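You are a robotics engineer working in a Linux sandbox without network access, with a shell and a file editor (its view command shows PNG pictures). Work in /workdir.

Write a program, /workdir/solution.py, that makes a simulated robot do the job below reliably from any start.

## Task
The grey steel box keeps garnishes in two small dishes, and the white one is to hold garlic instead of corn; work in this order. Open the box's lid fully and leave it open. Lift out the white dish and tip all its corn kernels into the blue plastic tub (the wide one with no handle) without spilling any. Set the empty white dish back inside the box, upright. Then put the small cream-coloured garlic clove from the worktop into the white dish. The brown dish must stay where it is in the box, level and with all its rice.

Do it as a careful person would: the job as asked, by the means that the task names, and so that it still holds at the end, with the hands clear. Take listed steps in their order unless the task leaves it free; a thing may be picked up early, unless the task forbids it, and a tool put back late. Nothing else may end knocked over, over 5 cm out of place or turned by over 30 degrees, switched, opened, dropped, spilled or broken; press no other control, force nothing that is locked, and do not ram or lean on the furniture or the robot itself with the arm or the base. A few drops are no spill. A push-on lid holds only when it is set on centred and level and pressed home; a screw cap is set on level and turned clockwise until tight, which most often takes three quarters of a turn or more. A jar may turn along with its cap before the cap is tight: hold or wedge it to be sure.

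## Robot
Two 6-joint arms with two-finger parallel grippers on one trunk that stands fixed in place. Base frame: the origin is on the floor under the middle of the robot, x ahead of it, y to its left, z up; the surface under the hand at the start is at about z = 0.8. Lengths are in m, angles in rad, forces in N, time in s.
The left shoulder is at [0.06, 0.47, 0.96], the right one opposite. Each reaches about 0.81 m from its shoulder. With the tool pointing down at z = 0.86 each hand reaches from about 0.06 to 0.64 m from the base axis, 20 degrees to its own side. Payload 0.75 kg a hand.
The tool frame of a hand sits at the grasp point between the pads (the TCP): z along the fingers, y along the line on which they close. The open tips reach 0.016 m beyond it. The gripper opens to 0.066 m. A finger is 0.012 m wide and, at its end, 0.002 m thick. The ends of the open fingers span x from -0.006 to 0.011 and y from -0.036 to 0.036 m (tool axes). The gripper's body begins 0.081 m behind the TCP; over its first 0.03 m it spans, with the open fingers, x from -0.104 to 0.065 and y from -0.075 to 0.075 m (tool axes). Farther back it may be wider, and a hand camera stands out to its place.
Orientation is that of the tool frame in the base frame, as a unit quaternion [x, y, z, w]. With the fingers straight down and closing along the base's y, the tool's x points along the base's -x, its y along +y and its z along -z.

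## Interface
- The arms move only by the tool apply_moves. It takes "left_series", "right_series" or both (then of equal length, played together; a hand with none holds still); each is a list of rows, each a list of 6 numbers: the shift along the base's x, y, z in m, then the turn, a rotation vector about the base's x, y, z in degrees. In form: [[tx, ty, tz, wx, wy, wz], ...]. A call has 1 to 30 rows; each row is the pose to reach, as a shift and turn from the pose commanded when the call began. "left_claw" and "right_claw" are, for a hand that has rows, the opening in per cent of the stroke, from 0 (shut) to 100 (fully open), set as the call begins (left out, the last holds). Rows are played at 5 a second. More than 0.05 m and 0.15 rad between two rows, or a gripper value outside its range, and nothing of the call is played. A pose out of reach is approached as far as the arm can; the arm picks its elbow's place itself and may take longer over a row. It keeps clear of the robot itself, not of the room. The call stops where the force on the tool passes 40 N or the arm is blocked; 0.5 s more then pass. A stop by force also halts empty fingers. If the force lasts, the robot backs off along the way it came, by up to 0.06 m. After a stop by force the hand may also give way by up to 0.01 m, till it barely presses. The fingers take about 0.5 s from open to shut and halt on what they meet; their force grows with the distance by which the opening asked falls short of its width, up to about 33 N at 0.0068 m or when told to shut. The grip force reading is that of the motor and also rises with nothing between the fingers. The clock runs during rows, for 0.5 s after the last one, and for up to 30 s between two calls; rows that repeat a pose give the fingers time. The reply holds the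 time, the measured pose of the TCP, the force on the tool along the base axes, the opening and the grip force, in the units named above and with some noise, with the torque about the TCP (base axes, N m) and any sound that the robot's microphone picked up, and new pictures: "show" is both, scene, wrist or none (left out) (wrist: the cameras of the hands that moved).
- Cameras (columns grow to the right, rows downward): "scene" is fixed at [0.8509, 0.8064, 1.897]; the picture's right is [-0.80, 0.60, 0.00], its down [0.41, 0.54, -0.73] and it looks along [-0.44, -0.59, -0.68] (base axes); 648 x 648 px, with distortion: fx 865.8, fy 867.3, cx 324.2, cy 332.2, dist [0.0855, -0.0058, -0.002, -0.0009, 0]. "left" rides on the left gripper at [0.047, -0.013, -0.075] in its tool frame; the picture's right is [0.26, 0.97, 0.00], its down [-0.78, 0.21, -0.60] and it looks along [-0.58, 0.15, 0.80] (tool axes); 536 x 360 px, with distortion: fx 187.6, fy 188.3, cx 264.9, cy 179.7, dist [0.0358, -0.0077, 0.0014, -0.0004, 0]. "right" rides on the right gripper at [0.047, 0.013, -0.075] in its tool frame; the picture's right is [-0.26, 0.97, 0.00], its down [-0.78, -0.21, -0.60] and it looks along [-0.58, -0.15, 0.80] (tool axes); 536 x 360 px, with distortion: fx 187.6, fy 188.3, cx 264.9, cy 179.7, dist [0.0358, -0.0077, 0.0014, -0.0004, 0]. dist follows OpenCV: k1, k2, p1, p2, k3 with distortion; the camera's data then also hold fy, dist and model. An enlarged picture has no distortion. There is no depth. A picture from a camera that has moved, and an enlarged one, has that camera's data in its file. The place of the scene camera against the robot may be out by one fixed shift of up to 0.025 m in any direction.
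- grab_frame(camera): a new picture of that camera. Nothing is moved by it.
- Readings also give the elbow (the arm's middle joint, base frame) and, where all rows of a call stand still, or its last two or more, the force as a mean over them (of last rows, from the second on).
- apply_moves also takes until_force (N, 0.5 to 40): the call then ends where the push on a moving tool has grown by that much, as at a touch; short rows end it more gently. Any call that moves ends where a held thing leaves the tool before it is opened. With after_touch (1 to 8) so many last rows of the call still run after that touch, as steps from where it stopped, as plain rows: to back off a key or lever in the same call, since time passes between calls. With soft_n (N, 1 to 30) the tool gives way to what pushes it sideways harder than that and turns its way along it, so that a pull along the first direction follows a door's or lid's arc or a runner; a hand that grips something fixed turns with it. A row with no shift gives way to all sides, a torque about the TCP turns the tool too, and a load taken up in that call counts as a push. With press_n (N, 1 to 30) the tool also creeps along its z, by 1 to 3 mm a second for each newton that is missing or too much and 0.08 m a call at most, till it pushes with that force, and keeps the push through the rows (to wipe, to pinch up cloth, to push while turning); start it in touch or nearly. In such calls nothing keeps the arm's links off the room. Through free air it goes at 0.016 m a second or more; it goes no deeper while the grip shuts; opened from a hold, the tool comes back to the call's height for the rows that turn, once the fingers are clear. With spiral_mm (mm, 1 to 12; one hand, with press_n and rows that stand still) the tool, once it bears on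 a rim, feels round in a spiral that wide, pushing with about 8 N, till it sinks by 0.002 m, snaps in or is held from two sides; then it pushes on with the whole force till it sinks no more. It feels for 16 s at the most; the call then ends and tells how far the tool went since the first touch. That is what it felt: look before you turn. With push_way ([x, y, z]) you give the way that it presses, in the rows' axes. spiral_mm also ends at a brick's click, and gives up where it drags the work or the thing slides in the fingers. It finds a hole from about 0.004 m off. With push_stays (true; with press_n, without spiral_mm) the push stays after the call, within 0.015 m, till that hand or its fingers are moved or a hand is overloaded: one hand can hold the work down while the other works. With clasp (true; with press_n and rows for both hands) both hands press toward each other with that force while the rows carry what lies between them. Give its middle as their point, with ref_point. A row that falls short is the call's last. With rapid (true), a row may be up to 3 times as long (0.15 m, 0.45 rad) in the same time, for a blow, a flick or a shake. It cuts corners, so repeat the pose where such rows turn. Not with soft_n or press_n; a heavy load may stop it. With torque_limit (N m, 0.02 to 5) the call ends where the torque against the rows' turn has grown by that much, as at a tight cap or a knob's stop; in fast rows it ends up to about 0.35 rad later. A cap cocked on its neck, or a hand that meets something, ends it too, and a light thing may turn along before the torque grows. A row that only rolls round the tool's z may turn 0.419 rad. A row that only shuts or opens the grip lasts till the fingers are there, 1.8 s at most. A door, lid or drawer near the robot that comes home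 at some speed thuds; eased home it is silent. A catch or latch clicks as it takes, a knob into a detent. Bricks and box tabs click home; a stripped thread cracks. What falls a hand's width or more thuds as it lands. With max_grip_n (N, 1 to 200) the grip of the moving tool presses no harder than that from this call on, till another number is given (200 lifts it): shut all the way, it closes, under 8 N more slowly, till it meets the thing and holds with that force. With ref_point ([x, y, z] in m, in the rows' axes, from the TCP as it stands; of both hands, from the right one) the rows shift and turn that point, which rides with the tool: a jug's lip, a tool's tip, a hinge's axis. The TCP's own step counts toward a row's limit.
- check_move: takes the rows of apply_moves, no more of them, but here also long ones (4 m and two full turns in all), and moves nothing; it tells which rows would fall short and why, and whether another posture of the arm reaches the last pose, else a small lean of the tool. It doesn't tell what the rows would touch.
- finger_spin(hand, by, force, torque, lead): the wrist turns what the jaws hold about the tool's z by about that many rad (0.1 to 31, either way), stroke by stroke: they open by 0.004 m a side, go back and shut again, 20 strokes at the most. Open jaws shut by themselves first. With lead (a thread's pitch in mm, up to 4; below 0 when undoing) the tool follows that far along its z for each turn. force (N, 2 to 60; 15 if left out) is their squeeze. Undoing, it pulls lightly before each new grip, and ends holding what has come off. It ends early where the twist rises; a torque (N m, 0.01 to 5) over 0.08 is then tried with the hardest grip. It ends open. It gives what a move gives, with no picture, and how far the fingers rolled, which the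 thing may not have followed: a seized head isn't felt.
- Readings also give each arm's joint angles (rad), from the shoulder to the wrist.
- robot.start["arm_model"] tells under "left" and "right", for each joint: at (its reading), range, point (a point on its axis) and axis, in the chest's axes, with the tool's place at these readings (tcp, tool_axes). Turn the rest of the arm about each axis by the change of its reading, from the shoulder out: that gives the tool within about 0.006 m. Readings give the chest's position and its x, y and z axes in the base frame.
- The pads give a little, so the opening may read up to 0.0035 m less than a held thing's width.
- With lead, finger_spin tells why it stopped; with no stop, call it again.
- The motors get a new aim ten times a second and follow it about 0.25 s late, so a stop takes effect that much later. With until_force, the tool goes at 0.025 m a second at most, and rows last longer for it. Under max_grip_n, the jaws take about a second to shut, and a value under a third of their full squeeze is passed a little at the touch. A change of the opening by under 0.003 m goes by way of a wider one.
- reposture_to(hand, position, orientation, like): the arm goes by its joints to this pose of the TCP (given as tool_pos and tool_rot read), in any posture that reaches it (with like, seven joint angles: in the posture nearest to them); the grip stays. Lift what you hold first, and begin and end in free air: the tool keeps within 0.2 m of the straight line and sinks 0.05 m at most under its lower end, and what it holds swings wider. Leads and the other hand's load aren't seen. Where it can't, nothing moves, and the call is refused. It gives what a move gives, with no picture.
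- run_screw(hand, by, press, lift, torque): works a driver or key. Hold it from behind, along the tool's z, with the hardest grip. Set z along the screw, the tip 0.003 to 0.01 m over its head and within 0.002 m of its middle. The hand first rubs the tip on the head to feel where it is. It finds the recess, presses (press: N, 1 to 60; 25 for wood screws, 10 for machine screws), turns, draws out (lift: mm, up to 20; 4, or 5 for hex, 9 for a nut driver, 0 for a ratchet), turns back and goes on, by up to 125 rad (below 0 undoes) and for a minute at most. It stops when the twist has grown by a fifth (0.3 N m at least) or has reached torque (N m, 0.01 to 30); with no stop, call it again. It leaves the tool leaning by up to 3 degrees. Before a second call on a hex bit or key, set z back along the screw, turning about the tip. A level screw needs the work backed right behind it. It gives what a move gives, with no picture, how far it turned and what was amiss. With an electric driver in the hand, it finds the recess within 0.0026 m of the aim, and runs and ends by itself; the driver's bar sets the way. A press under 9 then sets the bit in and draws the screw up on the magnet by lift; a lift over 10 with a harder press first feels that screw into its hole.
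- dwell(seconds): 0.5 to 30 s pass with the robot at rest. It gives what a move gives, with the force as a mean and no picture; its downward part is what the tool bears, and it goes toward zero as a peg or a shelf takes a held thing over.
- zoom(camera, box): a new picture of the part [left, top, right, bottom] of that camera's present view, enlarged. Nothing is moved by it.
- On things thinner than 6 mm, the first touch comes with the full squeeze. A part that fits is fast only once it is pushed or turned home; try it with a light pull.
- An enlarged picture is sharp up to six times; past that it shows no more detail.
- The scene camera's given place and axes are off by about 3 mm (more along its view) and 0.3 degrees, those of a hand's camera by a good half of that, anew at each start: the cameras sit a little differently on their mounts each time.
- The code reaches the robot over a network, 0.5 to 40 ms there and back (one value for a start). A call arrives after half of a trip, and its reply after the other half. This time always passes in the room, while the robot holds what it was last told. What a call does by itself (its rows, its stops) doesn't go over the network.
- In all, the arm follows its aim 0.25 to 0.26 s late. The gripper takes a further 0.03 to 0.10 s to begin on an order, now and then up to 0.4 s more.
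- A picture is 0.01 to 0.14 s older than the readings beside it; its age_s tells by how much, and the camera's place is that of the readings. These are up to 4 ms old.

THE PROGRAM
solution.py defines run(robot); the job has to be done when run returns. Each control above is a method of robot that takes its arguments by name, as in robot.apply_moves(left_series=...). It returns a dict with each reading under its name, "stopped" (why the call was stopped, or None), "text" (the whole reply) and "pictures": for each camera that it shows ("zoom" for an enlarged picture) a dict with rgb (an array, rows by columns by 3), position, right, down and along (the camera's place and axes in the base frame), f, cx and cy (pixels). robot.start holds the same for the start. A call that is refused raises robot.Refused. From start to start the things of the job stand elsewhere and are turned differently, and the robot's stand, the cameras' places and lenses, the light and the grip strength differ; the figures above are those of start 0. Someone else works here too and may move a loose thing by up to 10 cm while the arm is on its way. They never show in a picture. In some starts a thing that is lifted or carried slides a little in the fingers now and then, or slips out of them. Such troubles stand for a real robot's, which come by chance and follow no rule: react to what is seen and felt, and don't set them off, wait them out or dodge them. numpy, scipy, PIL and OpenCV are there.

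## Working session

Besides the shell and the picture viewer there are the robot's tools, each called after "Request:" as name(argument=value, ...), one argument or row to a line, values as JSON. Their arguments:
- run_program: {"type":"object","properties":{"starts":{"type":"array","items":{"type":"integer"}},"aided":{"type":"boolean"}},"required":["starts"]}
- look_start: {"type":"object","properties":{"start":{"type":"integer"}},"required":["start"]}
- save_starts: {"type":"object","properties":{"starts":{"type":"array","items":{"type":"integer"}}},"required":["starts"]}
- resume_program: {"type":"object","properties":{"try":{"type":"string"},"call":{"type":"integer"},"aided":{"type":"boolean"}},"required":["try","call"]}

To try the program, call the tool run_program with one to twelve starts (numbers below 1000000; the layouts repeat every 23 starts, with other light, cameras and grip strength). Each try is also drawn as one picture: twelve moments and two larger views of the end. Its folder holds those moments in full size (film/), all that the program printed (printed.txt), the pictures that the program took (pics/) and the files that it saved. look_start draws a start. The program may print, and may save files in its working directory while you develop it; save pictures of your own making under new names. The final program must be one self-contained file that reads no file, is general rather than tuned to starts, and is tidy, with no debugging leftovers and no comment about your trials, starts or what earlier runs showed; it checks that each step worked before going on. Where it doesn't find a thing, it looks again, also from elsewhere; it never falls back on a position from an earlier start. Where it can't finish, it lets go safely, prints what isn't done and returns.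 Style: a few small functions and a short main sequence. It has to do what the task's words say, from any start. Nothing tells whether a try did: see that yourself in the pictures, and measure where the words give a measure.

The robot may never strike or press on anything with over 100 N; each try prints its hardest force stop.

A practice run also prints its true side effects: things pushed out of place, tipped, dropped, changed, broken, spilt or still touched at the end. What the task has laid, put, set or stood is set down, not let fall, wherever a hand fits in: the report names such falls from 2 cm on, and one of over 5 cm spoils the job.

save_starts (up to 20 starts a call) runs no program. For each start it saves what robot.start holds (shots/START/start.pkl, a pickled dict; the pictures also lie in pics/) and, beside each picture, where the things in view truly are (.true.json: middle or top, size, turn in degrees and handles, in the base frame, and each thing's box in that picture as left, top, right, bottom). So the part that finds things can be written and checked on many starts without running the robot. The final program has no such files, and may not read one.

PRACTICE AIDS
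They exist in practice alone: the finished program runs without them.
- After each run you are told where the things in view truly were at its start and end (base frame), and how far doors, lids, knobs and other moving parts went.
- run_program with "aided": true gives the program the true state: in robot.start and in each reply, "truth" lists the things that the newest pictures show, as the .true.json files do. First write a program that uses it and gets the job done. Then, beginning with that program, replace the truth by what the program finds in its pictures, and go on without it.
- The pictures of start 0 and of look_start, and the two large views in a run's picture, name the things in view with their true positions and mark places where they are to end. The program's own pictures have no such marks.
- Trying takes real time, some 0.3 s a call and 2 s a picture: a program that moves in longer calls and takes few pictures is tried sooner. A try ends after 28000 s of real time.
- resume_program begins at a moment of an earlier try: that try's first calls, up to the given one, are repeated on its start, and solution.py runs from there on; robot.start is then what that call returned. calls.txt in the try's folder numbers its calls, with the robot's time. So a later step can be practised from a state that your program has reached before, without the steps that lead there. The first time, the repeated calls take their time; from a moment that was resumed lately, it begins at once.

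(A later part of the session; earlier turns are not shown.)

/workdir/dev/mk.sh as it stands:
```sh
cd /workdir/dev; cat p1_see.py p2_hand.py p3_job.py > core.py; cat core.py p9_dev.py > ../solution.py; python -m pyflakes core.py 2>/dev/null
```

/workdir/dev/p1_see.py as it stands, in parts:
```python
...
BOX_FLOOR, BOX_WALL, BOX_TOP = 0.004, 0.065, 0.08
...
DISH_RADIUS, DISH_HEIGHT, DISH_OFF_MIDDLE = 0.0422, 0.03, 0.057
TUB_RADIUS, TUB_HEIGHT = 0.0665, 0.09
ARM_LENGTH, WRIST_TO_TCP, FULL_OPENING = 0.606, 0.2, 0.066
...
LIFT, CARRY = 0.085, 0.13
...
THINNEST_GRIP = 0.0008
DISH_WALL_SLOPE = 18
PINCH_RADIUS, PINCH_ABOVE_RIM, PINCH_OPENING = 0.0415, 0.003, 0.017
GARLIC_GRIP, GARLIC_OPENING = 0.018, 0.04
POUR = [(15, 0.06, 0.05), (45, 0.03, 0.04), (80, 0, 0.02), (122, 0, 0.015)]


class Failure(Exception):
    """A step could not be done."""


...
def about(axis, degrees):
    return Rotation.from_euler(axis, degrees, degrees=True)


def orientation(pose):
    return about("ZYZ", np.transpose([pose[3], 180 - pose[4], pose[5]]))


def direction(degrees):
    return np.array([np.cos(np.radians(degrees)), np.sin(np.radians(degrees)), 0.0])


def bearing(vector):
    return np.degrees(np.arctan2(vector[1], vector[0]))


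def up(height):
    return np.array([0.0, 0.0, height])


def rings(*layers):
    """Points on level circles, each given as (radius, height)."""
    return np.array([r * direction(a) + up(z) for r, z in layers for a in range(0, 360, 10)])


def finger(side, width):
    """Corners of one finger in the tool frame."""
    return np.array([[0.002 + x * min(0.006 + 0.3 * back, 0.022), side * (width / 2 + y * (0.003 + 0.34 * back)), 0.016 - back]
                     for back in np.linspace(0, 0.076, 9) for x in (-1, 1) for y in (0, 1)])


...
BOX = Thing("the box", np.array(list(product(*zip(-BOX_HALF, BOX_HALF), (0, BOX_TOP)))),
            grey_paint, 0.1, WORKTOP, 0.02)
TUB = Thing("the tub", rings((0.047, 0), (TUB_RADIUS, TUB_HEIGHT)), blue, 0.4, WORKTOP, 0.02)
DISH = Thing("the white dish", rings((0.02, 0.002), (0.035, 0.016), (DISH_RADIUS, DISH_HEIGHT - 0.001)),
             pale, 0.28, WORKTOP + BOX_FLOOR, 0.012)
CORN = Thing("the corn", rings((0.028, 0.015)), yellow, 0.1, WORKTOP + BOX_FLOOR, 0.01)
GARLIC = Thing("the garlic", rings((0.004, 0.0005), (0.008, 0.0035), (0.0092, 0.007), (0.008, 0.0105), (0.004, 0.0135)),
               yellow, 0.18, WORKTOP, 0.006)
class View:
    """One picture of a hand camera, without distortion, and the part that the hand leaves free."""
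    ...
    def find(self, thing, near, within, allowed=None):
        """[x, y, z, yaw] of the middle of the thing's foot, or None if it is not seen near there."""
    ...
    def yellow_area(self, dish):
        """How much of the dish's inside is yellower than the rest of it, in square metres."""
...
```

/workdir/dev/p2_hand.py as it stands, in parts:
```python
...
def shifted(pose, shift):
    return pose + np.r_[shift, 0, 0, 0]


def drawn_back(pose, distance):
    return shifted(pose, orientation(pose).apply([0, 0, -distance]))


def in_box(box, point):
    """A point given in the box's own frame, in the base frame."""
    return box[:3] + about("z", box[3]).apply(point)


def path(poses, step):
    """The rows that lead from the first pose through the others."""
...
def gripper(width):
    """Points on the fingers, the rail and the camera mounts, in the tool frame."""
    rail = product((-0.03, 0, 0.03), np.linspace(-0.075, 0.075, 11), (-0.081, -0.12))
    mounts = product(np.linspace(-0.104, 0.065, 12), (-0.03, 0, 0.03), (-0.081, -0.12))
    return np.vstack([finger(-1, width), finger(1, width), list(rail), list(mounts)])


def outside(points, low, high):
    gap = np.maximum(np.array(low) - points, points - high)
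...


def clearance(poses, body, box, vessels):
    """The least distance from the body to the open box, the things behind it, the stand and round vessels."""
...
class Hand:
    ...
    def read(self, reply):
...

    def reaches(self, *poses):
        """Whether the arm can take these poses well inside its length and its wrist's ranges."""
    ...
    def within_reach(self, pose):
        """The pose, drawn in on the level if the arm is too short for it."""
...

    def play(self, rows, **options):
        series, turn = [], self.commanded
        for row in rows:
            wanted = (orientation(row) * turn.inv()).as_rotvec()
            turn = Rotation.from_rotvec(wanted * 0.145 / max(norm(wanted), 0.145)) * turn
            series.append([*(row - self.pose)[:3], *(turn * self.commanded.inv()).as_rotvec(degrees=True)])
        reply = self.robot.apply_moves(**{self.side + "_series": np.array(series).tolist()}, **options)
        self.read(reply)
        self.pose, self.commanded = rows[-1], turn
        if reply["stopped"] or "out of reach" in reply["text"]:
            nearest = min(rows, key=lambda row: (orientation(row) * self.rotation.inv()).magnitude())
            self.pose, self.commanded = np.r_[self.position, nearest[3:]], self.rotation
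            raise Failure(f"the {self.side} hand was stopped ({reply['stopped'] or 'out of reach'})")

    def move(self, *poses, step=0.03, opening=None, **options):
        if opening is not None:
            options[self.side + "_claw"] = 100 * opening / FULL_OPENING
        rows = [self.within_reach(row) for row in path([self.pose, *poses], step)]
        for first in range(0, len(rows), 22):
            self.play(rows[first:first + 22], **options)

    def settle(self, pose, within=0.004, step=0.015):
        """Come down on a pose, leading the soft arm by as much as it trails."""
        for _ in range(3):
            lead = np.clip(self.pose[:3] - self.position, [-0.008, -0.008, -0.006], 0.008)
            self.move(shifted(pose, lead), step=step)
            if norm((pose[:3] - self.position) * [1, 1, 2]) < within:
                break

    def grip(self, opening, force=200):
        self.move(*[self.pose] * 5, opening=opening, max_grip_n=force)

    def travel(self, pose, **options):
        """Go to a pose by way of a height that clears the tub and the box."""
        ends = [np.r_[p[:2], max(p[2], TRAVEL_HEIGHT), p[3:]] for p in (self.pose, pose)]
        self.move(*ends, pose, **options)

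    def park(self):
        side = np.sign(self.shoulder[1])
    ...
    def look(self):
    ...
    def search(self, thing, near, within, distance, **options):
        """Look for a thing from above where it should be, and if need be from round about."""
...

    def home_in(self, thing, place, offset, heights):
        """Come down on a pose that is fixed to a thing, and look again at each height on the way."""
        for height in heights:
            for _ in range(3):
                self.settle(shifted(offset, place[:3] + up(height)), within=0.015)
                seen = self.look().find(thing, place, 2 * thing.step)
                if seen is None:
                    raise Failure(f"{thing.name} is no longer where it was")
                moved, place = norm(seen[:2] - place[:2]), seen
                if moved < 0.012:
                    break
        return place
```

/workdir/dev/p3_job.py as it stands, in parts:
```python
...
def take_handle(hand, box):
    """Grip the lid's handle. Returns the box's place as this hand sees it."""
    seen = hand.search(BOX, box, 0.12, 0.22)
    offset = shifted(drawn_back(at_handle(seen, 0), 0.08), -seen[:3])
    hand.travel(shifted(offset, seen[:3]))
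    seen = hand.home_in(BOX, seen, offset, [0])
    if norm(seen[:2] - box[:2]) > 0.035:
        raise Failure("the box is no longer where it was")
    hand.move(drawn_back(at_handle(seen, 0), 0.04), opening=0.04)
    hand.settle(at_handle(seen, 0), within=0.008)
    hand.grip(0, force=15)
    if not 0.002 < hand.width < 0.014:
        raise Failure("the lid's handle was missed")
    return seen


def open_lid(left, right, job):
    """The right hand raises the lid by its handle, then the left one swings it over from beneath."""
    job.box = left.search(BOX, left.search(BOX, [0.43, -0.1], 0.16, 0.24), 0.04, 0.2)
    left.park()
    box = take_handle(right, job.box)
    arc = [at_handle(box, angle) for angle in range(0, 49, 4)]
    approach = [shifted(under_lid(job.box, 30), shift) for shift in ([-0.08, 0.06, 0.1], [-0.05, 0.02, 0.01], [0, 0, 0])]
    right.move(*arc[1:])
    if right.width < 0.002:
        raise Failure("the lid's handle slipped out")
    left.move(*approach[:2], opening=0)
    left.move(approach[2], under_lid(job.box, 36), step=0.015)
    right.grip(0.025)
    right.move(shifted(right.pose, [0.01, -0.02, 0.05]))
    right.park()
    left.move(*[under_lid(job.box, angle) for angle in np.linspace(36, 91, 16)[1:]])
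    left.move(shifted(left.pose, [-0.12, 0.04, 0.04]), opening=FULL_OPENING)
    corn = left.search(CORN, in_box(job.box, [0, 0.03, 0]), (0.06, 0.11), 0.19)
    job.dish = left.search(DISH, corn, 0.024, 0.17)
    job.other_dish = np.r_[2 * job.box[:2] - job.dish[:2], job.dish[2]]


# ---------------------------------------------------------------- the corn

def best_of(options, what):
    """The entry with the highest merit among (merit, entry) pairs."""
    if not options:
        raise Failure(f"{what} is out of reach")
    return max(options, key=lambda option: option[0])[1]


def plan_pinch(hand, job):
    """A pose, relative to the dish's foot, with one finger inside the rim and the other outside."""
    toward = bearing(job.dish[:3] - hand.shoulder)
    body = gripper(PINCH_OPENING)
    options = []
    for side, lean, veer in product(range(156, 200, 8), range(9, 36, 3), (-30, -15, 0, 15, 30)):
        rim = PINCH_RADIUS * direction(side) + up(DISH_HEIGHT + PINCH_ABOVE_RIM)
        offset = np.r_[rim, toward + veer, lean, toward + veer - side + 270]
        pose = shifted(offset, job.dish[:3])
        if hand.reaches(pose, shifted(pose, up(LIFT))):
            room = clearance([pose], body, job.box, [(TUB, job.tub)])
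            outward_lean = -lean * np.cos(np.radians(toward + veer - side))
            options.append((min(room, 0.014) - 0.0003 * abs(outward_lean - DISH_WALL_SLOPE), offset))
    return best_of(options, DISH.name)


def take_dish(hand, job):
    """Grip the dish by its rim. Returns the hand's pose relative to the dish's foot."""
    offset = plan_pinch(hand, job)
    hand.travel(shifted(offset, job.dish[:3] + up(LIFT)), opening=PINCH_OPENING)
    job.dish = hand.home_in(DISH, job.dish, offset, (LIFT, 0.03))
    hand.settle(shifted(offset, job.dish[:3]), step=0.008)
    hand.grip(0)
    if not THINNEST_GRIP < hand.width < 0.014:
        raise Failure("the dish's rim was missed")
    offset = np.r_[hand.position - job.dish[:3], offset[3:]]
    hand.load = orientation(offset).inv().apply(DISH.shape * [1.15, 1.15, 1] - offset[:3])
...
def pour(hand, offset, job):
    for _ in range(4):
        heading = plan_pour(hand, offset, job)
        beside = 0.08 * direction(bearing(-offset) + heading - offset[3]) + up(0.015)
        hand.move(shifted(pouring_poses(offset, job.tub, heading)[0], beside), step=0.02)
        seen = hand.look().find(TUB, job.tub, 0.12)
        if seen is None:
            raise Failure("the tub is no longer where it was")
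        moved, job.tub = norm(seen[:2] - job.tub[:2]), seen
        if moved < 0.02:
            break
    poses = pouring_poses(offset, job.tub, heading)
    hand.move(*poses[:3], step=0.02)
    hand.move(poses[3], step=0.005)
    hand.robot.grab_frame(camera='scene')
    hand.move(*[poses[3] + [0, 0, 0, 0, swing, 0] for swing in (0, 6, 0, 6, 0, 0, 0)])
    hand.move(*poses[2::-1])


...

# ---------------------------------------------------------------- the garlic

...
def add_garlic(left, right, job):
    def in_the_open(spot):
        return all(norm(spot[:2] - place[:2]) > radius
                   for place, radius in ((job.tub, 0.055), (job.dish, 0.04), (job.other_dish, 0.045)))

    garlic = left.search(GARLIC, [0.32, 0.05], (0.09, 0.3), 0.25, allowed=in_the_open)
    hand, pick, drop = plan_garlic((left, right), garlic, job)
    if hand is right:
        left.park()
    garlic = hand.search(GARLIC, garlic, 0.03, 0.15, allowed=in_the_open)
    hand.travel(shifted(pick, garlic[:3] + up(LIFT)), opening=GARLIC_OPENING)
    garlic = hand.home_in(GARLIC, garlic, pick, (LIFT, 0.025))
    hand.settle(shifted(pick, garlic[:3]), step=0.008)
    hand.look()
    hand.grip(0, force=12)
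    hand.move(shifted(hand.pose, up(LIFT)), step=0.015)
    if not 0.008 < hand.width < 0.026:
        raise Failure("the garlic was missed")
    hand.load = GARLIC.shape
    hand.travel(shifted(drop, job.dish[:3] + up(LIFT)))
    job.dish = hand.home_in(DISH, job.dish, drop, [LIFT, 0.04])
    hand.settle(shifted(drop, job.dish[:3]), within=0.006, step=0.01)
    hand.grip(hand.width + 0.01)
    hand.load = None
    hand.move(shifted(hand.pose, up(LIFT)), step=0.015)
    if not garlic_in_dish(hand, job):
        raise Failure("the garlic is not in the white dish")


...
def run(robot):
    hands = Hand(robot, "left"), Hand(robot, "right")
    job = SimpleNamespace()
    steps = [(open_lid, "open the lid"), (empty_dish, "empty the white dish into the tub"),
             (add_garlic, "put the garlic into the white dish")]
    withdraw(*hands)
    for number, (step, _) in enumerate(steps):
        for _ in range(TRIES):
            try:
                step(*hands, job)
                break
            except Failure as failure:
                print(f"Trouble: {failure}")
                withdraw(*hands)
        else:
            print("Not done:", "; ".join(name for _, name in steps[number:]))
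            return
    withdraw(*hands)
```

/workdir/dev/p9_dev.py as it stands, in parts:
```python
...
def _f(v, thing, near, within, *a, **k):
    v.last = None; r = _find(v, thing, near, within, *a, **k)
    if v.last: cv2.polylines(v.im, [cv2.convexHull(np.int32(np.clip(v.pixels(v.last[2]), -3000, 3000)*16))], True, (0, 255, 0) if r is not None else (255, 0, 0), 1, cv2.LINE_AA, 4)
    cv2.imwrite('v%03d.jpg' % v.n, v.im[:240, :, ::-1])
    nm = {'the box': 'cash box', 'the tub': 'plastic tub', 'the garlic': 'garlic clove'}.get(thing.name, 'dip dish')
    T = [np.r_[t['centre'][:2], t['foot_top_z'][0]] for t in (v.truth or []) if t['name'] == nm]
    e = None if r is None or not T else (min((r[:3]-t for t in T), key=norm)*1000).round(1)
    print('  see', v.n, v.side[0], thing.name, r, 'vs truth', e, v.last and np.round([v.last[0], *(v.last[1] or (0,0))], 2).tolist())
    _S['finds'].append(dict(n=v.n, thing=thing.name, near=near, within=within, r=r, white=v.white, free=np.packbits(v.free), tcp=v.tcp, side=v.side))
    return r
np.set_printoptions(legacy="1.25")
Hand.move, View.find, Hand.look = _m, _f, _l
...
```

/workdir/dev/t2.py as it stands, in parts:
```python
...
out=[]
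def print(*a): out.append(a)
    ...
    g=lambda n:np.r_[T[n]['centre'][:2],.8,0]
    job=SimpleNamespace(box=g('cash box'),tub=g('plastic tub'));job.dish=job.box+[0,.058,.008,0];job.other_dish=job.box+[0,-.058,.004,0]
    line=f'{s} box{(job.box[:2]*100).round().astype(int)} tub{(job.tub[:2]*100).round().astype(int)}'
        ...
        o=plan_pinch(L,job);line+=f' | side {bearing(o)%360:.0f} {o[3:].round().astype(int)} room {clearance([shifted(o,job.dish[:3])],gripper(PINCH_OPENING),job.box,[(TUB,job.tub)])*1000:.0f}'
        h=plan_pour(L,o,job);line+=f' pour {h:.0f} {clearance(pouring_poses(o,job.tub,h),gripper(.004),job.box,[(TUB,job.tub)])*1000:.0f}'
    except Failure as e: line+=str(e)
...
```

```bash
cd /workdir/dev; python - <<'E'
s=open('p1_see.py').read()
s=s.replace("POUR = [(15, 0.06, 0.05), (45, 0.03, 0.04), (80, 0, 0.02), (122, 0, 0.015)]","POUR = [(15, 0.06, 0.05), (45, 0.03, 0.04), (78, 0.008, 0.02), (122, 0.008, 0.015)]")
s=s.replace('''class Failure(Exception):
    """A step could not be done."""
''','''class Failure(Exception):
    """A step could not be done."""
''')
open('p1_see.py','w').write(s)

s=open('p2_hand.py').read()
s=s.replace('''    """Points on the fingers, the rail and the camera mounts, in the tool frame."""''','''    """Points on the fingers, the rail, the camera mounts and the wrist, in the tool frame."""''')
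s=s.replace('''    return np.vstack([finger(-1, width), finger(1, width), list(rail), list(mounts)])''','''    wrist = rings((0.045, -0.16), (0.045, -0.2), (0.045, -0.24))[::3]
    return np.vstack([finger(-1, width), finger(1, width), list(rail), list(mounts), wrist])''')
a=s.index("    def play(self");b=s.index("    def settle(self")
s=s[:a]+'''    def play(self, rows, **options):
        """Play rows in one call. Returns how many were done, and what stopped the rest."""
        series, turn = [], self.commanded
        for row in rows:
            wanted = (orientation(row) * turn.inv()).as_rotvec()
            turn = Rotation.from_rotvec(wanted * 0.145 / max(norm(wanted), 0.145)) * turn
            series.append([*(row - self.pose)[:3], *(turn * self.commanded.inv()).as_rotvec(degrees=True)])
        try:
            reply = self.robot.apply_moves(**{self.side + "_series": np.array(series).tolist()}, **options)
        except self.robot.Refused as refusal:
            raise Failure(f"a move was refused ({refusal})") from refusal
        self.read(reply)
        if not reply["stopped"] and "out of reach" not in reply["text"]:
            self.pose, self.commanded = rows[-1], turn
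            return len(rows), None
        done = np.argmin([norm(row[:3] - self.position) + 0.2 * (orientation(row) * self.rotation.inv()).magnitude()
                          for row in rows])
        self.pose, self.commanded = np.r_[self.position, rows[done][3:]], self.rotation
        return done, reply["stopped"] or "out of reach"

    def move(self, *poses, step=0.03, opening=None, **options):
        """Go through the poses. The joints' friction can pass for a touch, so a first stop does not end it."""
        if opening is not None:
            options[self.side + "_claw"] = 100 * opening / FULL_OPENING
        rows = [self.within_reach(row) for row in path([self.pose, *poses], step)]
        stopped_before = False
        while rows:
            done, trouble = self.play(rows[:22], **options)
            rows = rows[done:]
            if trouble and "left the tool" in trouble:
                self.load = None
                raise Failure(f"what the {self.side} hand held slipped out")
            if trouble and stopped_before:
                raise Failure(f"the {self.side} hand was held up ({trouble})")
            if trouble:
                stopped_before, rows = True, path([self.pose, *rows], step)

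'''+s[b:]
a=s.index("    def home_in(")
s=s[:a]+'''    def home_in(self, thing, place, *offsets):
        """Go through poses that are fixed to a thing, and look for it again from each."""
        for offset in offsets:
            for _ in range(3):
                self.settle(shifted(offset, place[:3]), within=0.015)
                seen = self.look().find(thing, place, 2 * thing.step)
                if seen is None:
                    raise Failure(f"{thing.name} is no longer where it was")
                moved, place = norm(seen[:2] - place[:2]), seen
                if moved < 0.012:
                    break
        return place
'''
s=s.replace('''def in_box(box, point):''','''def raised(pose, height):
    return shifted(pose, up(height))


def in_box(box, point):''')
open('p2_hand.py','w').write(s)

s=open('p3_job.py').read()
s=s.replace("hand.home_in(BOX, seen, offset, [0])","hand.home_in(BOX, seen, offset)")
a=s.index("    corn = left.search(CORN");b=s.index("# ---------------------------------------------------------------- the garlic")
s=s[:a]+'''    corn = left.search(CORN, in_box(job.box, [0, 0.03, 0]), (0.06, 0.11), 0.19)
    job.to_middle = about("z", job.box[3]).apply([0, np.sign(job.box[1] - corn[1]) * DISH_OFF_MIDDLE, 0])
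    note_home(job, left.search(DISH, corn, 0.024, 0.17))


def note_home(job, dish):
    """Take the white dish's place as its own, and place the box and the brown dish by it."""
    job.dish = job.home = dish
    job.box = np.r_[dish[:3] + job.to_middle - up(BOX_FLOOR), job.box[3]]
    job.brown_dish = dish[:3] + 2 * job.to_middle


# ---------------------------------------------------------------- the corn

def best_of(options, what):
    """The entry with the highest merit among (merit, entry) pairs."""
    if not options:
        raise Failure(f"{what} is out of reach")
    return max(options, key=lambda option: option[0])[1]


def plan_pinch(hand, job):
    """A pose, relative to the dish's foot, with one finger inside the rim and the other outside."""
    toward = bearing(job.dish[:3] - hand.shoulder)
    body = gripper(PINCH_OPENING)
    options = []
    for side, lean, veer in product(range(156, 200, 8), range(12, 36, 3), (-15, 0, 15, 30)):
        rim = PINCH_RADIUS * direction(side) + up(DISH_HEIGHT + PINCH_ABOVE_RIM)
        offset = np.r_[rim, toward + veer, lean, toward + veer - side + 270]
        pose = shifted(offset, job.dish[:3])
        if hand.reaches(pose, raised(pose, LIFT)):
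            room = clearance([pose], body, job.box, [(TUB, job.tub)])
            outward_lean = -lean * np.cos(np.radians(toward + veer - side))
            options.append((min(room, job.pinch_room) - 0.0004 * abs(outward_lean - DISH_WALL_SLOPE), offset))
    return best_of(options, DISH.name)


def take_dish(hand, job):
    """Grip the dish by its rim. Returns the hand's pose relative to the dish's foot."""
    offset = plan_pinch(hand, job)
    hand.travel(shifted(raised(offset, LIFT), job.dish[:3]), opening=PINCH_OPENING)
    job.dish = hand.home_in(DISH, job.dish, raised(offset, LIFT), drawn_back(offset, 0.032))
    hand.settle(shifted(offset, job.dish[:3]), step=0.008)
    if hand.position[2] - job.dish[2] > offset[2] + 0.005:
        job.pinch_room += 0.005
        raise Failure("the fingers did not get down to the dish")
    hand.grip(0)
    if not THINNEST_GRIP < hand.width < 0.014:
        raise Failure("the dish's rim was missed")
    offset = np.r_[hand.position - job.dish[:3], offset[3:]]
    hand.load = orientation(offset).inv().apply(DISH.shape * [1.15, 1.15, 1] - offset[:3])
    return offset


def set_dish_down(hand, pose):
    hand.move(raised(pose, CARRY), step=0.02)
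    hand.look()
    hand.move(raised(pose, 0.03), step=0.02)
    hand.move(pose, step=0.008)
    hand.grip(PINCH_OPENING)
    hand.load = None
    hand.move(drawn_back(pose, 0.03), raised(pose, LIFT), step=0.015)


def pouring_poses(offset, tub, heading):
    """Poses that tip the held dish about its far lip over the middle of the tub."""
    lip = orientation(offset).inv().apply(DISH_RADIUS * direction(offset[3]) + up(DISH_HEIGHT) - offset[:3])
    poses = []
    for tip, ahead, height in POUR:
        pose = np.r_[tub[:3] + ahead * direction(heading) + up(TUB_HEIGHT + height), heading, offset[4] - tip, offset[5]]
        poses.append(shifted(pose, -orientation(pose).apply(lip)))
    return poses


def plan_pour(hand, offset, job):
    """The direction in which the dish is tipped with the most room."""
    straight = offset[5] + bearing(job.tub[:3] - hand.shoulder)
    body = gripper(0.004)
    options = []
    for heading in straight + np.arange(-160, 161, 5):
        poses = pouring_poses(offset, job.tub, heading)
        if hand.reaches(*poses):
            way = path([hand.pose, poses[0]], 0.02)[::2]
            room = min(clearance(path(poses, 0.03), body, job.box, [(TUB, job.tub)]),
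                       clearance(way, np.vstack([body, hand.load]), job.box, [(TUB, job.tub)]))
            options.append((min(room, 0.025) - 0.00005 * abs(heading - hand.pose[3]), heading))
    return best_of(options, TUB.name)


def tub_stays(hand, job):
    """Look at the tub again, and tell whether it still stands where it did."""
    seen = hand.look().find(TUB, job.tub, 0.12)
    if seen is None:
        raise Failure("the tub is no longer where it was")
    moved, job.tub = norm(seen[:2] - job.tub[:2]), seen
    return moved < 0.02


def pour(hand, offset, job):
    for _ in range(4):
        heading = plan_pour(hand, offset, job)
        beside = 0.05 * direction(bearing(-offset) + heading - offset[3]) + up(0.015)
        hand.move(shifted(pouring_poses(offset, job.tub, heading)[0], beside), step=0.02)
        if tub_stays(hand, job):
            break
    poses = pouring_poses(offset, job.tub, heading)
    hand.move(*poses[:3], step=0.02)
    hand.look().find(TUB, job.tub, 0.12)
    hand.move(poses[3], step=0.005)
    hand.robot.grab_frame(camera='scene')
    hand.move(*[poses[3] + [0, 0, 0, 0, swing, 0] for swing in (0, 6, 0, 6, 0, 0, 0)])
    hand.look()
    hand.move(*poses[2::-1])


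def holds_corn(hand, job):
    job.dish = hand.search(DISH, job.dish, 0.036, 0.15)
    return hand.look().yellow_area(job.dish) > 15e-6


def empty_dish(left, right, job):
    job.tub = left.search(TUB, [0.4, 0.22], 0.2, 0.22)
    if not holds_corn(left, job):
        return
    offset = take_dish(left, job)
    note_home(job, job.dish)
    stood = left.pose
    try:
        left.move(raised(stood, CARRY), step=0.012)
        pour(left, offset, job)
    finally:
        if left.load is not None:
            set_dish_down(left, stood)
    if holds_corn(left, job):
        raise Failure("corn is left in the white dish")


'''+s[b:]
s=s.replace("job.other_dish","job.brown_dish")
s=s.replace("hand.reaches(pose, shifted(pose, up(LIFT)))","hand.reaches(pose, raised(pose, LIFT))")
s=s.replace("hand.home_in(GARLIC, garlic, pick, (LIFT, 0.025))","hand.home_in(GARLIC, garlic, raised(pick, LIFT), raised(pick, 0.025))")
s=s.replace("hand.home_in(DISH, job.dish, drop, [LIFT, 0.04])","hand.home_in(DISH, job.dish, raised(drop, LIFT), raised(drop, 0.04))")
s=s.replace("shifted(hand.pose, up(LIFT))","raised(hand.pose, LIFT)")
s=s.replace("    hand.look()\n    hand.grip(0, force=12)","    hand.grip(0, force=12)")
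s=s.replace("left.search(GARLIC, [0.32, 0.05], (0.09, 0.3), 0.25","left.search(GARLIC, [0.34, 0.05], (0.13, 0.33), 0.25")
s=s.replace("job = SimpleNamespace()","job = SimpleNamespace(pinch_room=0.011)")
open('p3_job.py','w').write(s)

s=open('p9_dev.py').read()
s=s.replace("np.set_printoptions(legacy","""_best, _ya = best_of, View.yellow_area
def best_of(options, what):
    if options: m = max(options, key=lambda o: o[0]); print('best', what, round(m[0]*1000, 1), [np.round(x, 3) for x in m[1][1:]] if isinstance(m[1], tuple) else np.round(m[1], 3))
    return _best(options, what)
def _y(v, d):
    a = _ya(v, d); print('yellow', round(a*1e6)); return a
View.yellow_area = _y
np.set_printoptions(legacy""")
s=s.replace("np.r_[t['centre'][:2], t['foot_top_z'][0]] for t in (v.truth or []) if t['name'] == nm]","np.r_[t['centre'][:2], t['foot_top_z'][0]] for t in (v.truth or []) if t['name'] == nm and 'centre' in t]")
open('p9_dev.py','w').write(s)
E
sh mk.sh; python - <<'E'
import re
s=open('/workdir/dev/t2.py').read()
s=s.replace("job=SimpleNamespace(","job=SimpleNamespace(pinch_room=.011,")
s=s.replace("        h=plan_pour","        L.pose=raised(shifted(o,job.dish[:3]),CARRY);L.load=orientation(o).inv().apply(DISH.shape*[1.15,1.15,1]-o[:3])\n        h=plan_pour")
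open('/workdir/dev/t2.py','w').write(s)
E
time python t2.py | cut -d'|' -f2 | paste - -
```

```text
 side 164 [-55  18  51] room 10 pour 93 30	 side 164 [-55  18  51] room 10 pour 80 31
 side 172 [-67  30  31] room 8 pour -128 26	 side 164 [-55  18  51] room 10 pour -140 30
 side 164 [-53  15  53] room 11 pour -141 20	 side 164 [-55  18  51] room 10 pour 91 31
 side 164 [-55  18  51] room 10 pour -136 19	 side 164 [-53  18  53] room 10 pour 67 32
 side 164 [-55  18  51] room 10 pour 89 31	 side 164 [-52  18  54] room 10 pour -135 22
 side 172 [-73  30  25] room 9 pour -120 22	 side 164 [-52  18  54] room 10 pour -121 32
 side 172 [-73  30  25] room 9 pour -128 30	 side 164 [-52  18  54] room 10 pour -141 15
 side 172 [-67  30  31] room 8 pour -115 34	 side 172 [-73  30  25] room 9 pour 73 33
 side 164 [-55  18  51] room 10 pour -133 28	 side 164 [-52  18  54] room 10 pour 77 30
 side 164 [-52  18  54] room 10 pour 82 32	 side 164 [-52  18  54] room 10 pour 72 31
 side 164 [-64  18  42] room 11 pour -121 12	 side 172 [-67  30  31] room 8 pour -118 34
 side 164 [-52  18  54] room 10 pour -126 30	
real	0m7.558s
user	0m7.321s
sys	0m0.217s
```

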